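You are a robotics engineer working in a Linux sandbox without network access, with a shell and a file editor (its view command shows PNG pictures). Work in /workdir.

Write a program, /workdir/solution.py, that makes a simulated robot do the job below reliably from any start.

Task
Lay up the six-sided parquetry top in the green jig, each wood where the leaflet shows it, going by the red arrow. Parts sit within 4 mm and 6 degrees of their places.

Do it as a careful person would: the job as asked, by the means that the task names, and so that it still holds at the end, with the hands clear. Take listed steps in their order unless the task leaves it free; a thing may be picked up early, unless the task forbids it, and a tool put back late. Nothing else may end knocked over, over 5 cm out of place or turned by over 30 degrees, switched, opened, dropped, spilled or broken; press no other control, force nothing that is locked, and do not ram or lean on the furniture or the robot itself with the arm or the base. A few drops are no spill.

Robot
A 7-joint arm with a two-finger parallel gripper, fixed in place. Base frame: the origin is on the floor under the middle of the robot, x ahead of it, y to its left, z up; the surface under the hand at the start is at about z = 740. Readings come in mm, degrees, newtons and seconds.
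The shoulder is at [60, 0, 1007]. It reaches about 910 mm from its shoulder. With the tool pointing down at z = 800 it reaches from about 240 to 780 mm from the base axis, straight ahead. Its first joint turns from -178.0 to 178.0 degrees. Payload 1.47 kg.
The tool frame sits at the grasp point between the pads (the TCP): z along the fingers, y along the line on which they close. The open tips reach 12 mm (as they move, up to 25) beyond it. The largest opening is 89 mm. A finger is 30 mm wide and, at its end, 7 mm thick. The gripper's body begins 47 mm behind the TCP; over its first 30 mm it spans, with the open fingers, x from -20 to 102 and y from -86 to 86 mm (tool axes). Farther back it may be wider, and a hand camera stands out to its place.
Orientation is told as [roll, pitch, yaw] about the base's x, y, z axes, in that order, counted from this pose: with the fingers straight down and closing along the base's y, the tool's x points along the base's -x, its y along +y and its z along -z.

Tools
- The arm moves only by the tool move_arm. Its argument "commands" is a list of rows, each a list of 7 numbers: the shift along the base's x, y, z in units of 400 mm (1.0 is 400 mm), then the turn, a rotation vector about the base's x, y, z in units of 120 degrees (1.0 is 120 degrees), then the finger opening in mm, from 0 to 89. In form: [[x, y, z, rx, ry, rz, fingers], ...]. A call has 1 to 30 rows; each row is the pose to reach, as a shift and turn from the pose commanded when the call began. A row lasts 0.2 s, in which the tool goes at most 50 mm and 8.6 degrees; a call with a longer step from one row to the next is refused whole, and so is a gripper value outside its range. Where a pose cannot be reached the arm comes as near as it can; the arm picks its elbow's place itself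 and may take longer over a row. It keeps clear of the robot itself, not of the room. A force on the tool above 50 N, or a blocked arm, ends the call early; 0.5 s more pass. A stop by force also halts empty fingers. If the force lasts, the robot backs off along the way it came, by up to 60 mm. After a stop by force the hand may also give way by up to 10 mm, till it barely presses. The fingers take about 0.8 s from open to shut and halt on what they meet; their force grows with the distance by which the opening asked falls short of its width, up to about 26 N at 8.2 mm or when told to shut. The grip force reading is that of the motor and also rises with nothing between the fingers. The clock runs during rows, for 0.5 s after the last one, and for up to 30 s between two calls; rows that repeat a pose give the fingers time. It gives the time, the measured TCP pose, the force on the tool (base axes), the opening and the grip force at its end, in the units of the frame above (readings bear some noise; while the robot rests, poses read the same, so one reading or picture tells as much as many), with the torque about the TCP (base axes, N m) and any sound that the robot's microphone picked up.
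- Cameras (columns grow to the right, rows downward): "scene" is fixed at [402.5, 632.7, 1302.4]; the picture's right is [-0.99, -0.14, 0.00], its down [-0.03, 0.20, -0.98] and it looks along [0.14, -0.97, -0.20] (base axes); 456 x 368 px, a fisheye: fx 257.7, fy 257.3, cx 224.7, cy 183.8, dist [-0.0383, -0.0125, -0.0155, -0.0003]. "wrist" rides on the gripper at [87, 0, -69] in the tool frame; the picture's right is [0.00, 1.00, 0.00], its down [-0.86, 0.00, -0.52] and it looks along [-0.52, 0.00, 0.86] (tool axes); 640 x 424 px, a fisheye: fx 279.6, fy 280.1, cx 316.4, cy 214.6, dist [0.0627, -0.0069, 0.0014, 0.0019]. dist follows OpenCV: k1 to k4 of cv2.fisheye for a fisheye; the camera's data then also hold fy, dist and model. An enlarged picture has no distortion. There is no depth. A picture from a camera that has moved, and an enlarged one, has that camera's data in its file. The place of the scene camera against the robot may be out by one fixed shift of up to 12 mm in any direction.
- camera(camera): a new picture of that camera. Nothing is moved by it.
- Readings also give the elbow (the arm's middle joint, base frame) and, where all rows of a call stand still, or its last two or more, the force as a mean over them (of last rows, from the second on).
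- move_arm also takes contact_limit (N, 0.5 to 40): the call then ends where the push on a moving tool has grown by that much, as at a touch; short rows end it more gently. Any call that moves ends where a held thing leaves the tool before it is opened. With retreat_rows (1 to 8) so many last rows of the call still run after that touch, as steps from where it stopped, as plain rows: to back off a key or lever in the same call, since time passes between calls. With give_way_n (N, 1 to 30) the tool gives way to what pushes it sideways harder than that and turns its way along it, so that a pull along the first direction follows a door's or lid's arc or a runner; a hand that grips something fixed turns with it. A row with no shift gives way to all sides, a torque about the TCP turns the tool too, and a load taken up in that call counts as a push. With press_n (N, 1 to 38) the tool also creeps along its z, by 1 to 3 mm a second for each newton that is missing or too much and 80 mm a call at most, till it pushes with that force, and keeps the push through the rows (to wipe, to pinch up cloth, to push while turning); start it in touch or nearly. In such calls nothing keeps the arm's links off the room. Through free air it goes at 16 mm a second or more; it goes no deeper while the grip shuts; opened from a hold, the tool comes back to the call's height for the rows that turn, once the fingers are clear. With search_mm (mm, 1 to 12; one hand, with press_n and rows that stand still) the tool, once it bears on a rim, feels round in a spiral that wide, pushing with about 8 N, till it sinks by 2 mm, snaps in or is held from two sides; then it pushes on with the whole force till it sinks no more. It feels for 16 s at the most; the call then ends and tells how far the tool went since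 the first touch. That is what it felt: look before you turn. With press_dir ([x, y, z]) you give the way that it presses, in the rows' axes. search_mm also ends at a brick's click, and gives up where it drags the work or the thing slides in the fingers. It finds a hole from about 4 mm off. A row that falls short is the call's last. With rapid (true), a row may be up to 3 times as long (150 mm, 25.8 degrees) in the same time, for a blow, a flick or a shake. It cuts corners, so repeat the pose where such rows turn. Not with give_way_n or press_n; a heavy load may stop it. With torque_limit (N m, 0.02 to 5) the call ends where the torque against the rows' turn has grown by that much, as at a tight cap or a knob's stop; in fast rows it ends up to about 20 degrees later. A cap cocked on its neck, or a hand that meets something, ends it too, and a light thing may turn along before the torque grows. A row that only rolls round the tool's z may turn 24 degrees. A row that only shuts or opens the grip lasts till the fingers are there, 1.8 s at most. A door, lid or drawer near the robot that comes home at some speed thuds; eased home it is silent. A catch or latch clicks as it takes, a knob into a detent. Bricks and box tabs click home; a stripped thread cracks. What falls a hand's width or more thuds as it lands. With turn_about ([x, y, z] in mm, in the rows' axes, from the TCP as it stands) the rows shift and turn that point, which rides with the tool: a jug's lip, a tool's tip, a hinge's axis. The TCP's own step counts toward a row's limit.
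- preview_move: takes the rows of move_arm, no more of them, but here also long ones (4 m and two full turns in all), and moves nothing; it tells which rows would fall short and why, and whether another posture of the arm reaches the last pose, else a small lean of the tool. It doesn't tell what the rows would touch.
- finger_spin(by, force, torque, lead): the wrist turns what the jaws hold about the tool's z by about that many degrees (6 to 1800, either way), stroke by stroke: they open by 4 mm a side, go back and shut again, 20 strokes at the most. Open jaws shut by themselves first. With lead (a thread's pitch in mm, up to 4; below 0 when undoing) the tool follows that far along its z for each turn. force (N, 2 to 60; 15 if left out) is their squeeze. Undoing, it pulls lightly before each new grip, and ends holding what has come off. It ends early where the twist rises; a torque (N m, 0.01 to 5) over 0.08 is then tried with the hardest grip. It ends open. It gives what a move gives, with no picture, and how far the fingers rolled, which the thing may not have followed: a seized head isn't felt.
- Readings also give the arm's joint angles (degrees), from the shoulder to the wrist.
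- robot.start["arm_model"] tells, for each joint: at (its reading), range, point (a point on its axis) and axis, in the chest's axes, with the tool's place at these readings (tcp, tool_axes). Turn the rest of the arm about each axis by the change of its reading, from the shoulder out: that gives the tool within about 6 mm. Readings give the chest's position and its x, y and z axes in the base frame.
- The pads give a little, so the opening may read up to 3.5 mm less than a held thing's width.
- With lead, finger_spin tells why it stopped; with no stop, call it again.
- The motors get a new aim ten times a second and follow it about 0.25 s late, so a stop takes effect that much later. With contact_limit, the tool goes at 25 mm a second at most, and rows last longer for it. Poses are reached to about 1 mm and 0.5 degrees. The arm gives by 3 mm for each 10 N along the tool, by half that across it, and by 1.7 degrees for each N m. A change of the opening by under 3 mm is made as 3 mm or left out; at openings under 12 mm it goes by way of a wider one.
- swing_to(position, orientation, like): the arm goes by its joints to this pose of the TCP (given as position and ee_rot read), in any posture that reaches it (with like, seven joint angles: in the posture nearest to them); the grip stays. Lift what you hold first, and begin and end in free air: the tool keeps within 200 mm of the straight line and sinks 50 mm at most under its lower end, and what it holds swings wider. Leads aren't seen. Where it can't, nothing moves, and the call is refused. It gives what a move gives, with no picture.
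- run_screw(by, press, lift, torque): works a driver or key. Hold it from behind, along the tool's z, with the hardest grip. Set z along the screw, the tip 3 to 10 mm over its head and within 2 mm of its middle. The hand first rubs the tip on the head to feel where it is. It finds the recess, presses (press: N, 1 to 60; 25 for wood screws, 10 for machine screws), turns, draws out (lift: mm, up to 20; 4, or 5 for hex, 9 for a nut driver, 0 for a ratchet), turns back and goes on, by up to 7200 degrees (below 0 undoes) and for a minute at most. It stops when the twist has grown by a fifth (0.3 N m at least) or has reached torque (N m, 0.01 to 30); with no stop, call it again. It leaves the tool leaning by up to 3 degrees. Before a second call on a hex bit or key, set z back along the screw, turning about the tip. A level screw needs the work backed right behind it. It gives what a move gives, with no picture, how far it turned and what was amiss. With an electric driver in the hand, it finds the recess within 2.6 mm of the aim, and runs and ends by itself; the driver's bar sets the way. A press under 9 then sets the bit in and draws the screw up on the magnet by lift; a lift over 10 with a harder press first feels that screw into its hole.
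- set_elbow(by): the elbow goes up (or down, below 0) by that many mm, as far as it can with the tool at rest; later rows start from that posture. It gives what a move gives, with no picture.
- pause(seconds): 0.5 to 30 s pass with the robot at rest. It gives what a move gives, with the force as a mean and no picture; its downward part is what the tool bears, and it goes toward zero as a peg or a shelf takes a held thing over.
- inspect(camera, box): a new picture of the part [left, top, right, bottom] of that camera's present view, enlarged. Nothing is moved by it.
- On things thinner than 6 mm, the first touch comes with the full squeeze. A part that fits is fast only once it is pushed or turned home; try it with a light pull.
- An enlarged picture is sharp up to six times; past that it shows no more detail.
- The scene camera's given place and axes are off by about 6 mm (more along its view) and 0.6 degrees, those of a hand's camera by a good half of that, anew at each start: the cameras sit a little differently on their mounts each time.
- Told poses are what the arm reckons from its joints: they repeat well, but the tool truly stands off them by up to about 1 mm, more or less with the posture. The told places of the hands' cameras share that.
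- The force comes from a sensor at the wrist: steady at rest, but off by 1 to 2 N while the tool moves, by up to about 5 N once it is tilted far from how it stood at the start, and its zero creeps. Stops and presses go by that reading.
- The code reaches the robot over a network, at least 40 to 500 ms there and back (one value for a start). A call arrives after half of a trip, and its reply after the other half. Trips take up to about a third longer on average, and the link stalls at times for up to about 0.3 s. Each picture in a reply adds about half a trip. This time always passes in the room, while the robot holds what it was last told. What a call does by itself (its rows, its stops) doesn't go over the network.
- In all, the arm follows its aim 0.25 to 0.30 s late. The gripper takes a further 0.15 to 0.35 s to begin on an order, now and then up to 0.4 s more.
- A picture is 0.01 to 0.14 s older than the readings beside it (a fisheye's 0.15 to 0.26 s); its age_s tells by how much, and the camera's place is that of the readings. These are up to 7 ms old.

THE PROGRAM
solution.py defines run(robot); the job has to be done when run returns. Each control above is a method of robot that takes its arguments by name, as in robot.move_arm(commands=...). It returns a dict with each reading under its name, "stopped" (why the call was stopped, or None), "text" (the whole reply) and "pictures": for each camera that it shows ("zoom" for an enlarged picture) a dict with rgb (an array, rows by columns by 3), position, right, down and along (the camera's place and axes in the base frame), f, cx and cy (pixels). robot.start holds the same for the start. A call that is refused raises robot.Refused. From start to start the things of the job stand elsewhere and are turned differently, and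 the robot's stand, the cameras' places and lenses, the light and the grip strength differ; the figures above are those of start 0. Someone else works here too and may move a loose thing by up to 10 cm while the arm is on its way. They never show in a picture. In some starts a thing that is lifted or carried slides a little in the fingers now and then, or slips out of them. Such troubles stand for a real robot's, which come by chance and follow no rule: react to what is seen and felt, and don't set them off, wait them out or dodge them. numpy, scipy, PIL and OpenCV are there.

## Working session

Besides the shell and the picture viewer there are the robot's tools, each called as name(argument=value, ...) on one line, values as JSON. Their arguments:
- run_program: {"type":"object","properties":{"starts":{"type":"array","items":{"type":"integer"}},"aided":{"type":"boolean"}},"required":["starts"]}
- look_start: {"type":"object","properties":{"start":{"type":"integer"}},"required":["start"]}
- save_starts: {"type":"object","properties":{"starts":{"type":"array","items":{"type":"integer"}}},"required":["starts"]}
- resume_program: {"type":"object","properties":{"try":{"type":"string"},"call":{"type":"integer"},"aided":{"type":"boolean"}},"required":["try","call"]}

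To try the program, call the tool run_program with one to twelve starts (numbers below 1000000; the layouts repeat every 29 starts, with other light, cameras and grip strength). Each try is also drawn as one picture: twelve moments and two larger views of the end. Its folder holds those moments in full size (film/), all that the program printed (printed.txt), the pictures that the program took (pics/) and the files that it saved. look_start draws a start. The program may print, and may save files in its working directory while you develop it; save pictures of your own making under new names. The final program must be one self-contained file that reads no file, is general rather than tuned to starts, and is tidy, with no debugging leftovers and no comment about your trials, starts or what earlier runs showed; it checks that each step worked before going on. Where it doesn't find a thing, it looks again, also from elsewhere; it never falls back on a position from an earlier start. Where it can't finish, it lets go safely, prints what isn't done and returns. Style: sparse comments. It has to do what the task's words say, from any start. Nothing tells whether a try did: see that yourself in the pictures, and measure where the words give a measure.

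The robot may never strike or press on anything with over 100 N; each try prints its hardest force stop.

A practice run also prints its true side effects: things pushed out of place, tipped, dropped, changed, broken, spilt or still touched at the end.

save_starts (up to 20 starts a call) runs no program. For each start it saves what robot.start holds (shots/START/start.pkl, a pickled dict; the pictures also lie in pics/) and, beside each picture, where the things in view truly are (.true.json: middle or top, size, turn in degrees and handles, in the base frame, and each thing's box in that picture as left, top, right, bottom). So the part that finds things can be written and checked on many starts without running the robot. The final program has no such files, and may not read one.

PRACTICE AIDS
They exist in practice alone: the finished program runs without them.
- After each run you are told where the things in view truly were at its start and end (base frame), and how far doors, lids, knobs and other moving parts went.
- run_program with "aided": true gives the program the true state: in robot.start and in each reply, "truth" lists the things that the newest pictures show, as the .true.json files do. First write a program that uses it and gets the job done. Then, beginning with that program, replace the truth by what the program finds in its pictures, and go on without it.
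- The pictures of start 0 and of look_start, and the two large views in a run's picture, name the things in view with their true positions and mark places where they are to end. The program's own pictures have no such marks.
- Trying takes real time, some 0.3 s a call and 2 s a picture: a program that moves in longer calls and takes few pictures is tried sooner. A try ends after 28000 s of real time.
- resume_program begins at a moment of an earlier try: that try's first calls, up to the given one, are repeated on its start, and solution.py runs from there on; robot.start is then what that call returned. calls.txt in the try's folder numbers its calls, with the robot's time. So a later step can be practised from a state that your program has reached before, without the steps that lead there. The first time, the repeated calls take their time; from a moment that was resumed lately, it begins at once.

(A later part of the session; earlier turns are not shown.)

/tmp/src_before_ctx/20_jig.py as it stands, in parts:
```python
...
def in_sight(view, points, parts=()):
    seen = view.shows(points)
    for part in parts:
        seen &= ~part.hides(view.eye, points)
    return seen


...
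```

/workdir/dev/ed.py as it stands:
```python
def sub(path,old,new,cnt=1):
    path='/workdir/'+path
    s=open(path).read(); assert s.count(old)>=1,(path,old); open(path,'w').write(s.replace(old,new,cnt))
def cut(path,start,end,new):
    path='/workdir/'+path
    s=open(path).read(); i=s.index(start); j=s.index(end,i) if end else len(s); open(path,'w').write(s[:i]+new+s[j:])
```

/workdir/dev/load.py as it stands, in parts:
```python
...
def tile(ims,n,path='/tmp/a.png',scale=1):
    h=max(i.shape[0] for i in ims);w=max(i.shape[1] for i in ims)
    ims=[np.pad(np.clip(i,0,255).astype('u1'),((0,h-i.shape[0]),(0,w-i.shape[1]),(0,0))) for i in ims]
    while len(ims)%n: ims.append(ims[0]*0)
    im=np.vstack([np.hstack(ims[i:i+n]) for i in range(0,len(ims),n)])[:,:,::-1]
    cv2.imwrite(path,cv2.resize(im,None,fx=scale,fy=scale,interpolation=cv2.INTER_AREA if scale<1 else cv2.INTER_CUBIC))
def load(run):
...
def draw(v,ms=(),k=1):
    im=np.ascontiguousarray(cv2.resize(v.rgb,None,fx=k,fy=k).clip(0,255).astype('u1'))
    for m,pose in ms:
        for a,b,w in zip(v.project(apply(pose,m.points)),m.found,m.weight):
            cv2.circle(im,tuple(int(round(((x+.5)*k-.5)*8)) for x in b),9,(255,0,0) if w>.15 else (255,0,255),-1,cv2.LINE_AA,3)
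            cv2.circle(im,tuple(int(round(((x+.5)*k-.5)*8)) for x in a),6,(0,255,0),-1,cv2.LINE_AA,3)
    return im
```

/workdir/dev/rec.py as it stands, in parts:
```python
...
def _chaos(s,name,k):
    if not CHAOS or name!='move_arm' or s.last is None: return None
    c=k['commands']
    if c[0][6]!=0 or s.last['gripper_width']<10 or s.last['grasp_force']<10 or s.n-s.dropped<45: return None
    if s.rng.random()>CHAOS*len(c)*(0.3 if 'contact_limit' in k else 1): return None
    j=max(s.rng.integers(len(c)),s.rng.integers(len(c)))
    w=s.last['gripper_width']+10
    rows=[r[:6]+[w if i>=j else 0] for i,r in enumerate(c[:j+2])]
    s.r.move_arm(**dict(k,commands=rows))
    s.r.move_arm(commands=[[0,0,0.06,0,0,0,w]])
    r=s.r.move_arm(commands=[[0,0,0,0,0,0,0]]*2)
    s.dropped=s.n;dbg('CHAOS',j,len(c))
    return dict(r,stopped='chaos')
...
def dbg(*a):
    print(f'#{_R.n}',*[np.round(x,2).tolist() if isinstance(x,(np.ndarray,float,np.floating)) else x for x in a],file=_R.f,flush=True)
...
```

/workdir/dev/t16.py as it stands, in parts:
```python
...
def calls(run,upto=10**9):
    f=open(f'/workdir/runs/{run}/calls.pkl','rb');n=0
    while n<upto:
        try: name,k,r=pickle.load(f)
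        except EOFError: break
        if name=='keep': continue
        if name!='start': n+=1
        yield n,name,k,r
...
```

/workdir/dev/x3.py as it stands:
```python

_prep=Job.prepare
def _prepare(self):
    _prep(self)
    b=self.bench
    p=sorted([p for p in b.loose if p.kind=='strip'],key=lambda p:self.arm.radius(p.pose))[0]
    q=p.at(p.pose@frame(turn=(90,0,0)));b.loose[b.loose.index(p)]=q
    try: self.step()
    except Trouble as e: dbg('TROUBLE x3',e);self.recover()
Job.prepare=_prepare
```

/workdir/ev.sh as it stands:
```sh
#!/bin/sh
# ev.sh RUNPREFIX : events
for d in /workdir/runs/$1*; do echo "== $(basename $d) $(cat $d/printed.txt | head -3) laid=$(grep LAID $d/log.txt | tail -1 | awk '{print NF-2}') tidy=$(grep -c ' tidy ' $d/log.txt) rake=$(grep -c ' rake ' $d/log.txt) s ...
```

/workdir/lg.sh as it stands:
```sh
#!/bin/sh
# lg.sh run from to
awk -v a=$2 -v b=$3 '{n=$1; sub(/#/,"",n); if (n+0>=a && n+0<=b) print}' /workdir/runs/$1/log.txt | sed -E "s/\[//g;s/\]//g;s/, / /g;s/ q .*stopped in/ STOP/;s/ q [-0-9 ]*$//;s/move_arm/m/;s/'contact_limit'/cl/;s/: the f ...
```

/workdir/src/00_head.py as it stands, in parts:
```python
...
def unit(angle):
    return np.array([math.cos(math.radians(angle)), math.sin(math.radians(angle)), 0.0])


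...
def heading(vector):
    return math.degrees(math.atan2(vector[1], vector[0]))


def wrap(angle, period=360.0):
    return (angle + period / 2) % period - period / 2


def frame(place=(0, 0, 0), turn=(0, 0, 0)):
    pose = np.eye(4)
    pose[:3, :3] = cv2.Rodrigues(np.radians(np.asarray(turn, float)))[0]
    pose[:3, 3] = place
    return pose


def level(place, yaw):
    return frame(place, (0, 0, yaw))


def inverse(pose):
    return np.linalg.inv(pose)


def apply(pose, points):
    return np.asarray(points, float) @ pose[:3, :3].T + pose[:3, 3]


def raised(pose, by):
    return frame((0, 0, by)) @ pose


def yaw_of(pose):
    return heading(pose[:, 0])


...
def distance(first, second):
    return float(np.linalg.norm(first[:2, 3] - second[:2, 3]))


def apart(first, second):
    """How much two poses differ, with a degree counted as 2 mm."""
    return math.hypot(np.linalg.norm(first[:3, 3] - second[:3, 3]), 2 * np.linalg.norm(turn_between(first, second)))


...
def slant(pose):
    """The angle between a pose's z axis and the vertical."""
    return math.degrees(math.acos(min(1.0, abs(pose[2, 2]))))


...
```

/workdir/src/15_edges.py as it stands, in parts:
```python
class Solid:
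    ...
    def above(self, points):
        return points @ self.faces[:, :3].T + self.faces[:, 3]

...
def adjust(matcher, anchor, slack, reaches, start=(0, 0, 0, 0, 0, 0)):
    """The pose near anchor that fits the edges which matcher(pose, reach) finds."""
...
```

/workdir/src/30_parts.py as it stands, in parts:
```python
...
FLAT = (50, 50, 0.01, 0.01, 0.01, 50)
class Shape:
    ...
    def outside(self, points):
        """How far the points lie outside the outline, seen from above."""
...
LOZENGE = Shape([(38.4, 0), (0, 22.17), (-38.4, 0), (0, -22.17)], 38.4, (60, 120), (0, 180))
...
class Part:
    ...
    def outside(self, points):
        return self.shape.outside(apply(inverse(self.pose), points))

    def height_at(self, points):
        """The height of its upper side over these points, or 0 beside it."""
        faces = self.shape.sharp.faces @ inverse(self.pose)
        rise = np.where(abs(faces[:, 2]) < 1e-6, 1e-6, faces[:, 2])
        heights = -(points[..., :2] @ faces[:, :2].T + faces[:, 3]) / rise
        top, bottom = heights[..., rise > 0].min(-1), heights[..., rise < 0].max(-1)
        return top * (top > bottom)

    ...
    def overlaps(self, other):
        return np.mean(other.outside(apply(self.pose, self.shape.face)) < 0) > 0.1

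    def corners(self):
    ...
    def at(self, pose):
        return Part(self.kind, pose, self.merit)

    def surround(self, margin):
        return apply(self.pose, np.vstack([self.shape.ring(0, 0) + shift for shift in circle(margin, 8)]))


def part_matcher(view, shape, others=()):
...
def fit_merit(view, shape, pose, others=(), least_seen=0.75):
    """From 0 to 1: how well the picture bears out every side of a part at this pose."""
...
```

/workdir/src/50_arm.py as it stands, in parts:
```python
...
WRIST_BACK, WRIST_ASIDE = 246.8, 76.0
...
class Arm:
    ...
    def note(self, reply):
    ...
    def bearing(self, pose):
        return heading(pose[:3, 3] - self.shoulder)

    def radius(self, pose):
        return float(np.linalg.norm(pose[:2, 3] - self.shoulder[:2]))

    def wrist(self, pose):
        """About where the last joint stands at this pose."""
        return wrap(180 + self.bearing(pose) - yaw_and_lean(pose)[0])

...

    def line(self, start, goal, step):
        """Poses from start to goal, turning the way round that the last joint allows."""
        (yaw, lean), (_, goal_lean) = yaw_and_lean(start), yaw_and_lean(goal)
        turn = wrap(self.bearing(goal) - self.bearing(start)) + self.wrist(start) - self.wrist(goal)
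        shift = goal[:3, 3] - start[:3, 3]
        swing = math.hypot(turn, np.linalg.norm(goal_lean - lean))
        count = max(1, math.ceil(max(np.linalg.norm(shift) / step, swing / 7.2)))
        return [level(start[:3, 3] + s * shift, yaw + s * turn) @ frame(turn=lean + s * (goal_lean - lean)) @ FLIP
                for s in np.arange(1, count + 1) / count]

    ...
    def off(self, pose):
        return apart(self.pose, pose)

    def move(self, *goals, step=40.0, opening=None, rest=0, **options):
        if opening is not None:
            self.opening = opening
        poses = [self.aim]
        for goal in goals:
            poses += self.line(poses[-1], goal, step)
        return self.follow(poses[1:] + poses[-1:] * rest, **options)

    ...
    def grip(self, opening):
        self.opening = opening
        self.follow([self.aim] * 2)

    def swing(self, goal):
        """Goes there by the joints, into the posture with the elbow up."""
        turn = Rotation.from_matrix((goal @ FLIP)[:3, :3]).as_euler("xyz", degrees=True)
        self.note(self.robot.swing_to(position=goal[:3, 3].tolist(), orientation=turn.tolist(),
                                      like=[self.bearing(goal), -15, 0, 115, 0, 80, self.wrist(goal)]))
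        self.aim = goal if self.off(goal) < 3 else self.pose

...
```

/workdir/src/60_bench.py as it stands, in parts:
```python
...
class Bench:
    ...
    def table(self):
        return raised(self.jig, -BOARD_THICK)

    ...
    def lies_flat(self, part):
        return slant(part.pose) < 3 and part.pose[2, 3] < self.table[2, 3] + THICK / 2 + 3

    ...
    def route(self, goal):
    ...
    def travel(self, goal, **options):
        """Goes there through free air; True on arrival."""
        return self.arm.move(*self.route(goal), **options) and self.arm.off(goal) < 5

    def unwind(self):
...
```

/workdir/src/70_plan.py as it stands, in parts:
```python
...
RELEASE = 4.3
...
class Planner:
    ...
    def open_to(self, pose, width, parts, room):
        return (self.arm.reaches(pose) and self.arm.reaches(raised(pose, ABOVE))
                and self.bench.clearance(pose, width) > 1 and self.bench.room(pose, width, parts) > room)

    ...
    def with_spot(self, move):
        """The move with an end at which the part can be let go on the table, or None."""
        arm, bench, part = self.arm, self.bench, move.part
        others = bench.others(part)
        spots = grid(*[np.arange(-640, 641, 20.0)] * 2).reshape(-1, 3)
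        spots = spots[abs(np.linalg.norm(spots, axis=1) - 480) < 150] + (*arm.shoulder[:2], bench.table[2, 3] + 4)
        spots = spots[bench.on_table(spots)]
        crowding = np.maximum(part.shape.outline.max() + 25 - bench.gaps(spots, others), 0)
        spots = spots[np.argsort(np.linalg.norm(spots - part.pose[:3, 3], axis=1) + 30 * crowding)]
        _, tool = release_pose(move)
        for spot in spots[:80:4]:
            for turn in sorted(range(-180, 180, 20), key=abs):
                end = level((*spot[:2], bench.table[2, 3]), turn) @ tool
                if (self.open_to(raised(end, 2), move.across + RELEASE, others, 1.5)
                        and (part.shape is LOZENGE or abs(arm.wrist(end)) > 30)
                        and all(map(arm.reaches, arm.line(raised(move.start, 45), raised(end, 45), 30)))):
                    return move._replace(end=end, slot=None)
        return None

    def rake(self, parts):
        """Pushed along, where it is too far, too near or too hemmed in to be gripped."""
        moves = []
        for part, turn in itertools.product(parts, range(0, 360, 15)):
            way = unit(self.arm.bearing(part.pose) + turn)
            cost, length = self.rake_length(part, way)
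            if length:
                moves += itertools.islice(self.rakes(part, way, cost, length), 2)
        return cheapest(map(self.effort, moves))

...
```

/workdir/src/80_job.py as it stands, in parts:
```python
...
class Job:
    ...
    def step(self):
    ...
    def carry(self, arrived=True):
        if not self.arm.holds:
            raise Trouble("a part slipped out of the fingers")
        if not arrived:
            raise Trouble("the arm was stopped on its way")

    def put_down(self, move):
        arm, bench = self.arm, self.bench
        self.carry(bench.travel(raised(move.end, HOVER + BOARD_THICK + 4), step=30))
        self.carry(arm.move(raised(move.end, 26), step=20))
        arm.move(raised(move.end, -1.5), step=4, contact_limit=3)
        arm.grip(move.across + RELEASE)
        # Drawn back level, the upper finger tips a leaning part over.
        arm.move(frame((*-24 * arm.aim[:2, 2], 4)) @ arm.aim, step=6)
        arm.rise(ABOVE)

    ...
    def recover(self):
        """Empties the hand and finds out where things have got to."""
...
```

```bash
cd /workdir && ./lg.sh 014_start84 34 76 190
```

```text
34 camera  
#34 survey {'strip': 6 'maple': 4 'cherry': 4 'walnut': 4} 473 465 367 865
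35 m 25  68.9 583.0 245.3 837.2 -0.1 0.0 -37.2 F -0.2 -0.2 0.0 T 0.03 -0.04 -0.01 w 33.9 0.0
#35 MOVE strip shift 84 582.42 245.89 749.2 86.56 -29.03 -29.03 r 577 lean 0.0 open 34.0
36 m 4  70.5 582.1 246.3 805.3 0.0 0.0 -37.2 F -0.2 -0.3 -0.2 T 0.05 -0.04 0.0 w 33.9 0.0
37 m 6 {cl: 4} 72.5 582.7 246.6 777.4 0.0 0.0 -37.2 F -0.2 -0.4 -0.1 T 0.05 -0.04 0.01 w 33.9 0.0
38 m 2  74.0 582.7 246.6 777.4 0.0 0.0 -37.2 F 0.1 0.0 0.1 T -0.01 -0.01 0.0 w 21.4 28.1
39 m 3  75.4 582.3 246.2 824.8 -0.1 0.0 -37.2 F -0.3 -0.2 -0.3 T 0.01 -0.05 -0.01 w 21.4 27.8
40 m 9  78.9 653.3 137.8 817.0 55.0 -0.4 -17.1 F 1.2 0.6 0.2 T -0.12 0.12 0.12 w 21.4 27.9
41 m 2  80.8 653.4 137.7 796.0 55.3 0.0 -17.1 F 1.5 0.7 0.2 T -0.14 0.14 0.17 w 21.4 27.4
42 m 7 {cl: 3} 83.2 653.6 137.9 769.8 55.2 0.0 -17.0 F 0.4 0.6 1.7 T -0.08 0.01 0.13 w 21.4 27.6
43 m 2  84.9 653.6 137.5 769.4 55.1 0.0 -17.0 F 0.8 0.7 3.2 T -0.05 0.1 0.12 w 24.6 0.1
44 m 4  86.5 647.7 118.9 772.0 55.1 0.0 -17.0 F 1.2 0.7 0.0 T -0.08 0.08 0.12 w 24.6 0.1
45 m 3  87.9 647.4 118.6 832.6 55.0 0.0 -17.1 F 1.1 0.5 0.3 T -0.08 0.11 0.13 w 24.6 0.0
46 m 24  93.4 634.7 152.1 909.6 0.0 20.1 -165.0 F -0.3 -0.2 0.2 T 0.02 -0.04 0.01 w 88.9 0.0
47 camera  
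48 m 3  95.9 597.2 214.9 922.3 -0.1 9.5 -165.0 F -0.2 0.2 0.1 T -0.02 -0.04 0.0 w 88.9 0.0
49 inspect 219 9 521 289 
50 m 5  98.1 644.0 93.8 925.7 0.1 5.9 -165.1 F -0.4 -0.1 0.0 T 0.01 -0.07 0.0 w 88.9 0.1
51 inspect 111 9 428 286 
52 m 5  100.3 553.6 120.2 901.0 0.0 29.7 -165.1 F -0.2 -0.5 0.4 T 0.04 -0.01 0.04 w 88.9 0.0
53 inspect 146 9 471 298 
#53 STRAY strip 0.78 656.67 150.88 750.16 yaw -17.41 tilt 88.73 true (657.0 151.0 751.0 -18.0 90)
54 m 8  109.2 649.6 153.4 838.7 0.0 0.0 162.6 F -0.1 0.3 -0.1 T -0.06 -0.04 -0.01 w 33.5 0.1
#54 MOVE strip shift 79 656.67 150.88 749.95 89.24 -13.66 -13.66 r 615 lean 0.0 open 34.0
55 m 4  110.8 649.4 153.3 806.0 0.0 0.1 162.6 F 0.0 -0.1 0.0 T 0.01 -0.01 -0.01 w 33.5 0.1
56 m 6 {cl: 4} 112.8 648.9 152.7 778.1 0.0 0.1 162.6 F 0.0 0.2 0.2 T -0.03 -0.02 0.0 w 33.5 0.1
57 m 2  114.6 648.8 152.8 778.1 0.0 0.0 162.6 F -0.3 0.1 -0.1 T -0.01 -0.06 0.0 w 0.0 22.5
58 m 2  116.4 648.8 152.8 778.1 0.0 0.1 162.6 F -0.3 0.1 -0.2 T -0.01 -0.06 0.0 w 33.9 0.1
#58 TROUBLE the grip missed
59 m 3  117.7 648.4 153.6 838.4 0.0 0.1 162.6 F -0.2 0.1 -0.4 T -0.01 -0.03 0.0 w 33.9 0.1
60 m 6  119.7 608.4 196.5 928.6 0.0 4.2 -165.6 F 0.0 -0.1 -0.3 T 0.02 0.0 -0.01 w 88.5 0.1
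61 inspect 199 9 521 282 
62 m 5  122.0 616.7 69.3 918.7 -0.2 11.0 -165.2 F -0.1 -0.1 0.0 T 0.01 -0.03 0.0 w 88.5 0.1
63 inspect 111 9 415 291 
64 m 4  124.0 534.5 144.2 901.3 0.3 29.6 -165.2 F 0.0 0.1 0.6 T -0.03 0.02 -0.02 w 88.5 0.1
65 inspect 172 9 497 298 
#65 STRAY strip 0.81 694.81 187.13 750.03 yaw -16.44 tilt 86.17 true (695.0 187.0 751.0 -17.0 90)
66 m 4  131.0 623.9 145.2 909.9 -0.1 20.0 -165.3 F -0.1 -0.1 0.1 T 0.02 -0.03 0.01 w 88.5 0.1
67 camera  
68 m 4  133.7 617.5 189.5 931.1 0.1 2.8 -165.5 F -0.2 0.0 0.0 T 0.01 -0.03 0.01 w 88.5 0.1
69 inspect 191 9 521 281 
70 m 5  136.0 610.1 65.3 916.4 -0.1 13.5 -165.4 F -0.1 0.0 0.4 T 0.0 0.0 0.0 w 88.5 0.0
71 inspect 111 9 411 293 
72 m 4  138.0 535.0 155.5 901.9 0.0 28.8 -165.5 F 0.0 -0.3 0.5 T 0.03 0.01 0.03 w 88.5 0.1
73 inspect 184 9 507 299 
#73 STRAY strip 0.48 750.07 81.5 765.39 yaw 83.37 tilt 2.99 true (755.0 78.0 750.0 85.0 0)
#73 STRAY maple 0.35 675.95 182.46 777.01 yaw 158.88 tilt 81.78 true (638.0 -36.0 750.0 -140.0 0)
74 m 13  150.3 616.1 129.1 985.3 -0.1 14.0 115.9 F -0.5 0.2 -0.1 T -0.04 -0.08 0.01 w 88.5 0.1
75 camera  
76 m 6  154.6 564.4 287.4 986.3 0.1 14.0 124.3 F -0.6 -0.3 0.0 T 0.03 -0.09 0.03 w 88.5 0.1
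```

```bash
cd /workdir && cat > dev/t34.py <<'EOF'
exec(open('/workdir/dev/load.py').read())
K,V=load('014_start84');cal=[k for k in K if k['tag']=='cal'][-1]
k=[k for k in K if k['tag']=='stray' and k['n']==65][0]
v=V[67](cal['M'])
loose=[Part(a,b) for a,b in k['loose']];ms=[]
for part in loose:
    if np.linalg.norm(part.pose[:2,3]-(649,153))<230:
        others=[o for o in loose if o is not part and distance(o.pose,part.pose)<150]
        pose,m=adjust(part_matcher(v, part.shape, others), part.pose, FLAT, (5, 3, 2))
        t=min(V[67].truth,key=lambda t:np.linalg.norm(t['centre']-pose[:3,3]))
        print(part.kind,part.pose[:3,3],yaw_of(part.pose),'apart',apart(pose,part.pose),fit_merit(v, part.shape, pose, others, 0.5),in_sight(v,part.surround(4)).mean(),t['centre'],t['yaw']);ms.append((m,pose))
tile([draw(v,ms,2)],1)
EOF
python3 dev/t34.py
```

```text
cherry [551.53  76.54 749.2 ] 0.3831305526323116 apart 0.08129426918331945 1.0 1.0 [551.0, 77.0, 750.0] -180.0
cherry [475.39 153.12 749.2 ] 33.58025997356383 apart 0.31016227030592036 1.0 1.0 [475.0, 153.0, 750.0] -147.0
strip [754.57  77.96 749.2 ] 84.74039420051567 apart 0.30072388240768855 1.0 1.0 [755.0, 78.0, 750.0] 85.0
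maple [638.04 -36.34 749.2 ] 39.507035286781715 apart 0.49762794145036193 1.0 1.0 [638.0, -36.0, 750.0] -140.0
cherry [568.9  174.68 749.2 ] 134.39933699077673 apart 0.5036737722346447 0.9609375 1.0 [569.0, 175.0, 750.0] -46.0
strip [714.6  321.29 749.2 ] 178.18650568694324 apart 0.3528413786121814 1.0 1.0 [715.0, 322.0, 750.0] 178.0
```

View /tmp/a.png

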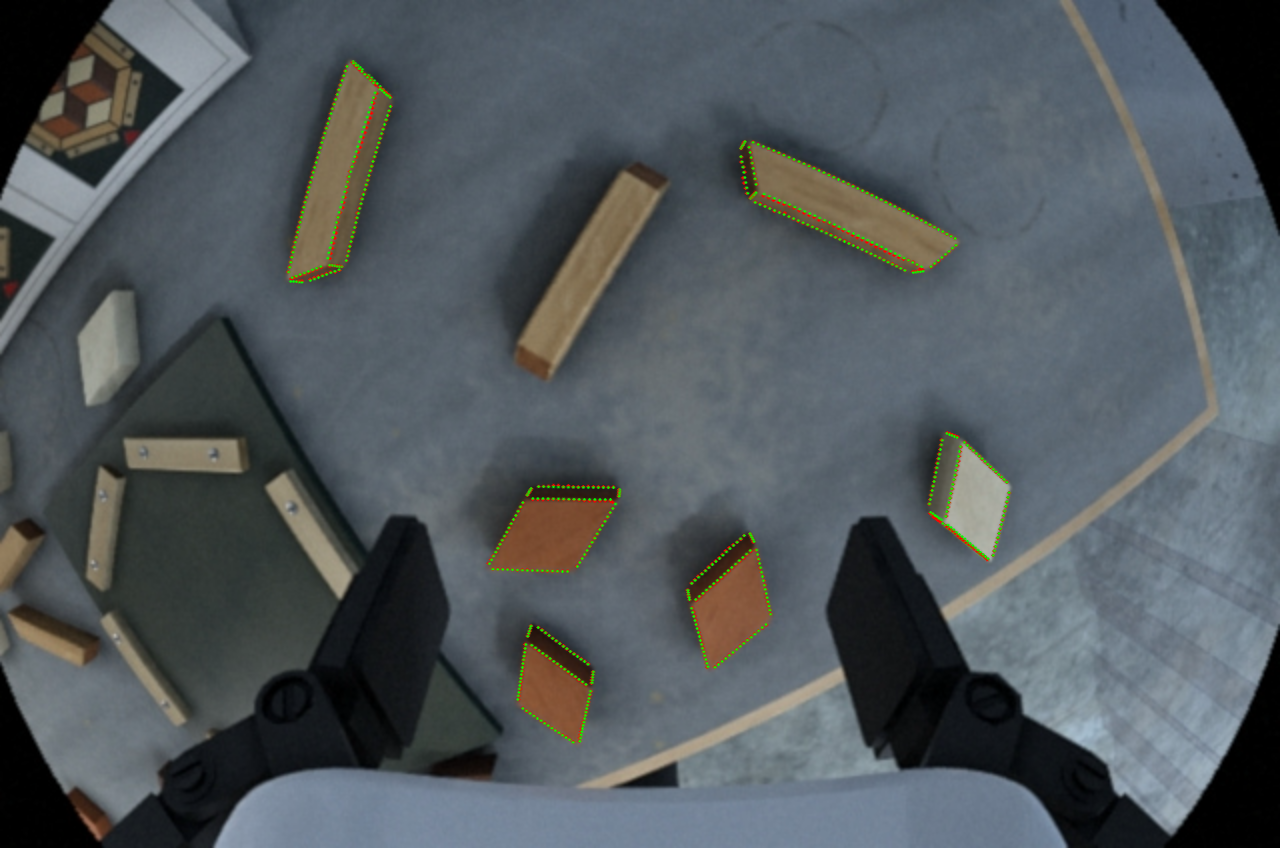

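```bash
cd /workdir && grep -n "outside(" src/*.py | cut -c1-170; python3 - <<'EOF'
exec(open('dev/ed.py').read())
sub('src/30_parts.py','''        return self.shape.outside(apply(inverse(self.pose), points))
''','''        return self.shape.sharp.above(apply(inverse(self.pose), points)).max(-1)
''')
sub('src/30_parts.py','''        return np.mean(other.outside(apply(self.pose, self.shape.face)) < 0) > 0.1
''','''        return np.mean(other.height_at(apply(self.pose, self.shape.face)) > 0) > 0.1
''')
sub('src/50_arm.py','''    def swing(self, goal):
''','''    def raise_elbow(self):
        """Brings the elbow back up if it has drifted to one side; True if it had."""
        sideways = unit(self.bearing(self.pose @ frame((0, 0, -WRIST_BACK))) + 90)
        drifted = abs((self.reply["elbow"] - self.shoulder) @ sideways) > 120
        if drifted:
            self.note(self.robot.set_elbow(by=300))
        return drifted

    def swing(self, goal):
''')
sub('src/60_bench.py','''        return self.arm.move(*self.route(goal), **options) and self.arm.off(goal) < 5
''','''        self.arm.raise_elbow()
        return self.arm.move(*self.route(goal), **options) and self.arm.off(goal) < 5
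''')
EOF
cat > dev/x4.py <<'EOF'

def _lay_up(self):
    for i in range(3): self.step()
Job.lay_up=_lay_up
EOF
./build.sh dev/x3.py dev/x4.py
```

```text
src/30_parts.py:17:        self.face = face[self.outside(face) < -3]
src/30_parts.py:36:    def outside(self, points):
src/30_parts.py:61:    def outside(self, points):
src/30_parts.py:62:        return self.shape.outside(apply(inverse(self.pose), points))
src/30_parts.py:80:        return np.mean(other.outside(apply(self.pose, self.shape.face)) < 0) > 0.1
src/30_parts.py:207:            outside = shape.outside(apply(level((0, 0, 0), -yaw), window))
src/30_parts.py:220:        if any(part.merit > 0.9 and part.outside(place) < 0 for part in parts):
src/60_bench.py:219:                  if self.on_table(patch.place, 80) and all(part.outside(patch.place) > 12 for part in self.loose)]
```

run_program(starts=[75,81], aided=true)

```text
start 75: the program ran to its end; ended at 178 s after 105 calls; force stops 0; side effects: none; picture: runs/015_start75/film.png
truly, at the start (base frame, mm): mitred border strip middle [580.0, 283.0, 750.0], turned 94.0 degrees; mitred border strip middle [399.0, 526.0, 750.0], turned 91.0 degrees; mitred border strip middle [707.0, 398.0, 750.0], turned 128.0 degrees; mitred border strip middle [705.0, -285.0, 750.0], turned -150.0 degrees; mitred border strip middle [656.0, -63.0, 750.0], turned 35.0 degrees; mitred border strip middle [546.0, -387.0, 750.0], turned 126.0 degrees; maple lozenge middle [595.0, 575.0, 750.0], turned 13.0 degrees; maple lozenge middle [508.0, 327.0, 750.0], turned -73.0 degrees; maple lozenge middle [418.0, -88.0, 750.0], turned 99.0 degrees; maple lozenge middle [670.0, 213.0, 750.0], turned -109.0 degrees; cherry lozenge middle [397.0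, -191.0, 750.0], turned 19.0 degrees; cherry lozenge middle [325.0, -58.0, 750.0], turned 151.0 degrees; cherry lozenge middle [439.0, -357.0, 750.0], turned -44.0 degrees; cherry lozenge middle [347.0, 266.0, 750.0], turned -97.0 degrees; walnut lozenge middle [325.0, 388.0, 750.0], turned 150.0 degrees; walnut lozenge middle [523.0, -52.0, 750.0], turned 149.0 degrees
truly, at the end (base frame, mm): mitred border strip middle [476.0, 11.0, 759.0], turned 0.0 degrees; mitred border strip middle [399.0, 526.0, 750.0], turned 91.0 degrees; mitred border strip middle [707.0, 398.0, 750.0], turned 128.0 degrees; mitred border strip middle [705.0, -285.0, 750.0], turned -150.0 degrees; mitred border strip middle [398.0, 55.0, 759.0], turned -60.0 degrees; mitred border strip middle [546.0, -387.0, 750.0], turned 126.0 degrees; maple lozenge middle [595.0, 575.0, 750.0], turned 13.0 degrees; maple lozenge middle [508.0, 327.0, 750.0], turned -73.0 degrees; maple lozenge middle [418.0, -88.0, 750.0], turned 99.0 degrees; maple lozenge middle [670.0, 213.0, 750.0], turned -109.0 degrees; cherry lozenge middle [397.0, -191.0, 750.0], turned 19.0 degrees; cherry lozenge middle [325.0, -58.0, 750.0], turned 151.0 degrees; cherry lozenge middle [439.0, -357.0, 750.0], turned -44.0 degrees; cherry lozenge middle [347.0, 266.0, 750.0], turned -97.0 degrees; walnut lozenge middle [325.0, 388.0, 750.0], turned 150.0 degrees; walnut lozenge middle [523.0, -52.0, 750.0], turned 149.0 degrees

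start 81: the program ran to its end; ended at 207 s after 112 calls; force stops 0; side effects: none; picture: runs/015_start81/film.png
truly, at the start (base frame, mm): mitred border strip middle [431.0, 479.0, 750.0], turned -21.0 degrees; mitred border strip middle [562.0, 490.0, 750.0], turned -93.0 degrees; mitred border strip middle [623.0, 553.0, 750.0], turned 111.0 degrees; mitred border strip middle [550.0, 64.0, 750.0], turned 8.0 degrees; mitred border strip middle [750.0, 3.0, 750.0], turned 53.0 degrees; mitred border strip middle [551.0, -19.0, 750.0], turned 165.0 degrees; maple lozenge middle [351.0, 575.0, 750.0], turned 95.0 degrees; maple lozenge middle [604.0, 374.0, 750.0], turned -29.0 degrees; maple lozenge middle [276.0, -52.0, 750.0], turned -76.0 degrees; maple lozenge middle [371.0, 679.0, 750.0], turned -75.0 degrees; cherry lozenge middle [430.0, -5.0, 750.0], turned 99.0 degrees; cherry lozenge middle [354.0, -160.0, 750.0], turned -89.0 degrees; cherry lozenge middle [241.0, 196.0, 750.0], turned 38.0 degrees; cherry lozenge middle [280.0, 480.0, 750.0], turned 148.0 degrees; walnut lozenge middle [246.0, 341.0, 750.0], turned -73.0 degrees; walnut lozenge middle [413.0, 100.0, 750.0], turned 79.0 degrees
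truly, at the end (base frame, mm): mitred border strip middle [503.0, 256.0, 759.0], turned 60.0 degrees; mitred border strip middle [562.0, 490.0, 750.0], turned -93.0 degrees; mitred border strip middle [623.0, 553.0, 750.0], turned 111.0 degrees; mitred border strip middle [425.0, 211.0, 759.0], turned 0.0 degrees; mitred border strip middle [750.0, 3.0, 750.0], turned 53.0 degrees; mitred border strip middle [425.0, 389.0, 759.0], turned -180.0 degrees; maple lozenge middle [351.0, 575.0, 750.0], turned 95.0 degrees; maple lozenge middle [604.0, 374.0, 750.0], turned -29.0 degrees; maple lozenge middle [276.0, -52.0, 750.0], turned -76.0 degrees; maple lozenge middle [371.0, 679.0, 750.0], turned -75.0 degrees; cherry lozenge middle [430.0, -5.0, 750.0], turned 99.0 degrees; cherry lozenge middle [354.0, -160.0, 750.0], turned -89.0 degrees; cherry lozenge middle [241.0, 196.0, 750.0], turned 38.0 degrees; cherry lozenge middle [280.0, 480.0, 750.0], turned 148.0 degrees; walnut lozenge middle [246.0, 341.0, 750.0], turned -73.0 degrees; walnut lozenge middle [413.0, 100.0, 750.0], turned 79.0 degrees
```

```bash
cd /workdir && for r in 015_start75 015_start81; do grep -B1 -A1 set_elbow runs/$r/log.txt | sed -E "s/\[//g;s/\]//g;s/, / /g;s/move_arm/m/;s/'contact_limit'/cl/;s/^ +//; s/ F [-0-9. ]* T [-0-9. ]* w/ w/" | cut -c1-170 | head -24; done; python3 dev/t33.py 015; ./ev.sh 015; python3 - <<'EOF'
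import pickle
f=open('/workdir/runs/015_start75/calls.pkl','rb');prev=None
while True:
    try: name,k,r=pickle.load(f)
    except EOFError: break
    if name=='set_elbow': print(prev['time_s'],prev['position'],prev['ee_rot'],prev['joint angles'],prev['elbow']);print(r['text'][:700]);break
    if isinstance(r,dict) and 'elbow' in r: prev=r
EOF
```

```text
41 m 3  73.5 581.1 282.6 884.9 -0.2 -0.4 94.6 w 0.0 20.8 q 72 43 -59 92 40 68 90 
42 set_elbow 0 {'by': 300} 74.8 580.8 283.0 884.9 -0.2 -0.4 94.7 w 0.0 19.9 q 51 30 -28 93 16 60 104 
43 m 17  78.9 505.8 324.1 924.5 0.0 9.4 -151.5 w 88.7 0.0 q 46 12 -10 113 1 46 7 
40 m 3  81.8 551.8 -19.4 838.7 -0.1 -0.1 165.1 w 34.0 0.0 q -67 37 71 119 -43 56 43 
41 set_elbow 0 {'by': 300} 83.5 551.9 -18.7 838.5 -0.2 -0.2 165.1 w 34.0 0.1 q -31 16 30 122 -11 45 21 
42 m 5  85.3 503.6 52.2 929.5 0.2 9.6 177.8 w 88.7 0.0 q -29 -10 36 135 6 44 5 
--
109 m 2  202.5 501.7 255.6 833.8 0.2 0.0 -119.9 w 0.0 22.5 q -29 38 66 115 -43 56 -1 
110 set_elbow 0 {'by': 300} 204.4 502.2 256.4 833.8 -0.1 -0.2 -119.9 w 0.0 22.6 q 15 19 16 117 -7 45 -25 
111 m 4  206.0 405.6 265.1 891.9 0.1 14.9 -119.7 w 88.7 0.2 q 14 -9 22 144 18 32 -38 
015_start75 swivel [ 7. 41. 56.] elbow z 1164.0 leaf gap 218 wrist err [ 7. 26. 52.] q7max 124.6 q1max 111.1
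015_start81 swivel [14. 38. 64.] elbow z 1142.0 leaf gap 257 wrist err [15. 32. 51.] q7max 140.6 q1max 69.8
== 015_start75  laid=2 tidy=0 rake=0 shift=2 #105 END real 132.87 cpu 23.01
#39 TROUBLE x3 a part slipped out of the fingers
    40 move 3 stopped in row 1: the held thing left the tool; the commanded pose is now the measured one
#48 STRAY strip 0.79 [576.15, 286.36, 750.72] yaw 91.73 tilt 4.1 true ([576.0, 286.0, 750.0], 92.0, 0)
== 015_start81  laid=3 tidy=0 rake=0 shift=1 #112 END real 151.41 cpu 24.33
#39 TROUBLE x3 the grip missed
#47 STRAY strip 0.81 [501.47, -69.11, 750.41] yaw 161.02 tilt 2.67 true ([501.0, -69.0, 750.0], 161.0, 0)
73.5 [581.1, 282.6, 884.9] [-0.2, -0.4, 94.6] [72.4, 43.0, -59.0, 91.5, 39.5, 68.0, 90.3] [169.1, 195.9, 1202.9]
time_s: 74.8
position: [580.8, 283.0, 884.9]
ee_rot: [-0.2, -0.4, 94.7]
wrist_force: [0.6, 0.0, -0.1]
torque: [-0.01, 0.1, -0.01]
gripper_width: 0.0
grasp_force: 19.9
joint angles: [50.9, 30.3, -27.7, 93.3, 16.0, 60.0, 103.8]
elbow: [196.9, 130.9, 1235.8]
out of reach, approached as far as the arm can: row 1
chest position: [-0.0, -0.1, 1007.1]
chest axes: [[1.0, 0.0, 0.0], [0.0, 1.0, 0.0], [0.0, 0.0, 1.0]]
```

```bash
cd /workdir && python3 - <<'EOF'
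exec(open('dev/ed.py').read())
cut('src/70_plan.py','        for spot in spots[:80:4]:','    def rake(self, parts)','''        ends = [level((*spot[:2], bench.table[2, 3]), turn) @ tool
                for spot in spots[:120:4] for turn in sorted(range(-180, 180, 20), key=abs)]
        for end in sorted(ends, key=arm.twists):
            if (self.open_to(raised(end, 2), move.across + RELEASE, others, 1.5)
                    and (part.shape is LOZENGE or abs(arm.wrist(end)) > 30)
                    and all(map(arm.reaches, arm.line(raised(move.start, 45), raised(end, 45), 30)))):
                return move._replace(end=end, slot=None)
        return None

''')
sub('src/50_arm.py','''    def line(self, start, goal, step):
''','''    def twists(self, pose):
        """Whether the tool leans steeply with its fingers pointing anywhere but away from the robot."""
        return slant(pose) > 30 and abs(wrap(heading(pose[:, 2]) - self.bearing(pose))) > 40

    def line(self, start, goal, step):
''')
sub('src/50_arm.py','''        """Brings the elbow back up if it has drifted to one side; True if it had."""
        sideways = unit(self.bearing(self.pose @ frame((0, 0, -WRIST_BACK))) + 90)
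        drifted = abs((self.reply["elbow"] - self.shoulder) @ sideways) > 120
        if drifted:
            self.note(self.robot.set_elbow(by=300))
        return drifted
''','''        """Brings the elbow back up if it has drifted to one side."""
        sideways = unit(self.bearing(self.pose @ frame((0, 0, -WRIST_BACK))) + 90)
        if abs((self.reply["elbow"] - self.shoulder) @ sideways) > 100:
            self.note(self.robot.set_elbow(by=300))
''')
sub('src/80_job.py','''        arm.move(raised(move.end, -1.5), step=4, contact_limit=3)
        arm.grip(move.across + RELEASE)
''','''        arm.move(raised(move.end, -1.5), step=4, contact_limit=3)
        self.carry(arm.reply["stopped"] or arm.off(move.end) < 6)
        arm.grip(move.across + RELEASE)
''')
EOF
cat > dev/x3.py <<'EOF'

_prep=Job.prepare
def _prepare(self):
    _prep(self)
    b=self.bench
    for i in range(3):
        p=sorted([p for p in b.loose if p.kind=='strip' and b.lies_flat(p)],key=lambda p:self.arm.radius(p.pose))[0]
        q=p.at(p.pose@frame(turn=(90,0,0)));b.loose[b.loose.index(p)]=q
        try: self.step();break
        except Trouble as e: dbg('TROUBLE x3',e);self.recover()
Job.prepare=_prepare
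EOF
echo "CHAOS=0.006" > dev/chaos.py; ./build.sh dev/x3.py dev/chaos.py
```

```text
(no output)
```

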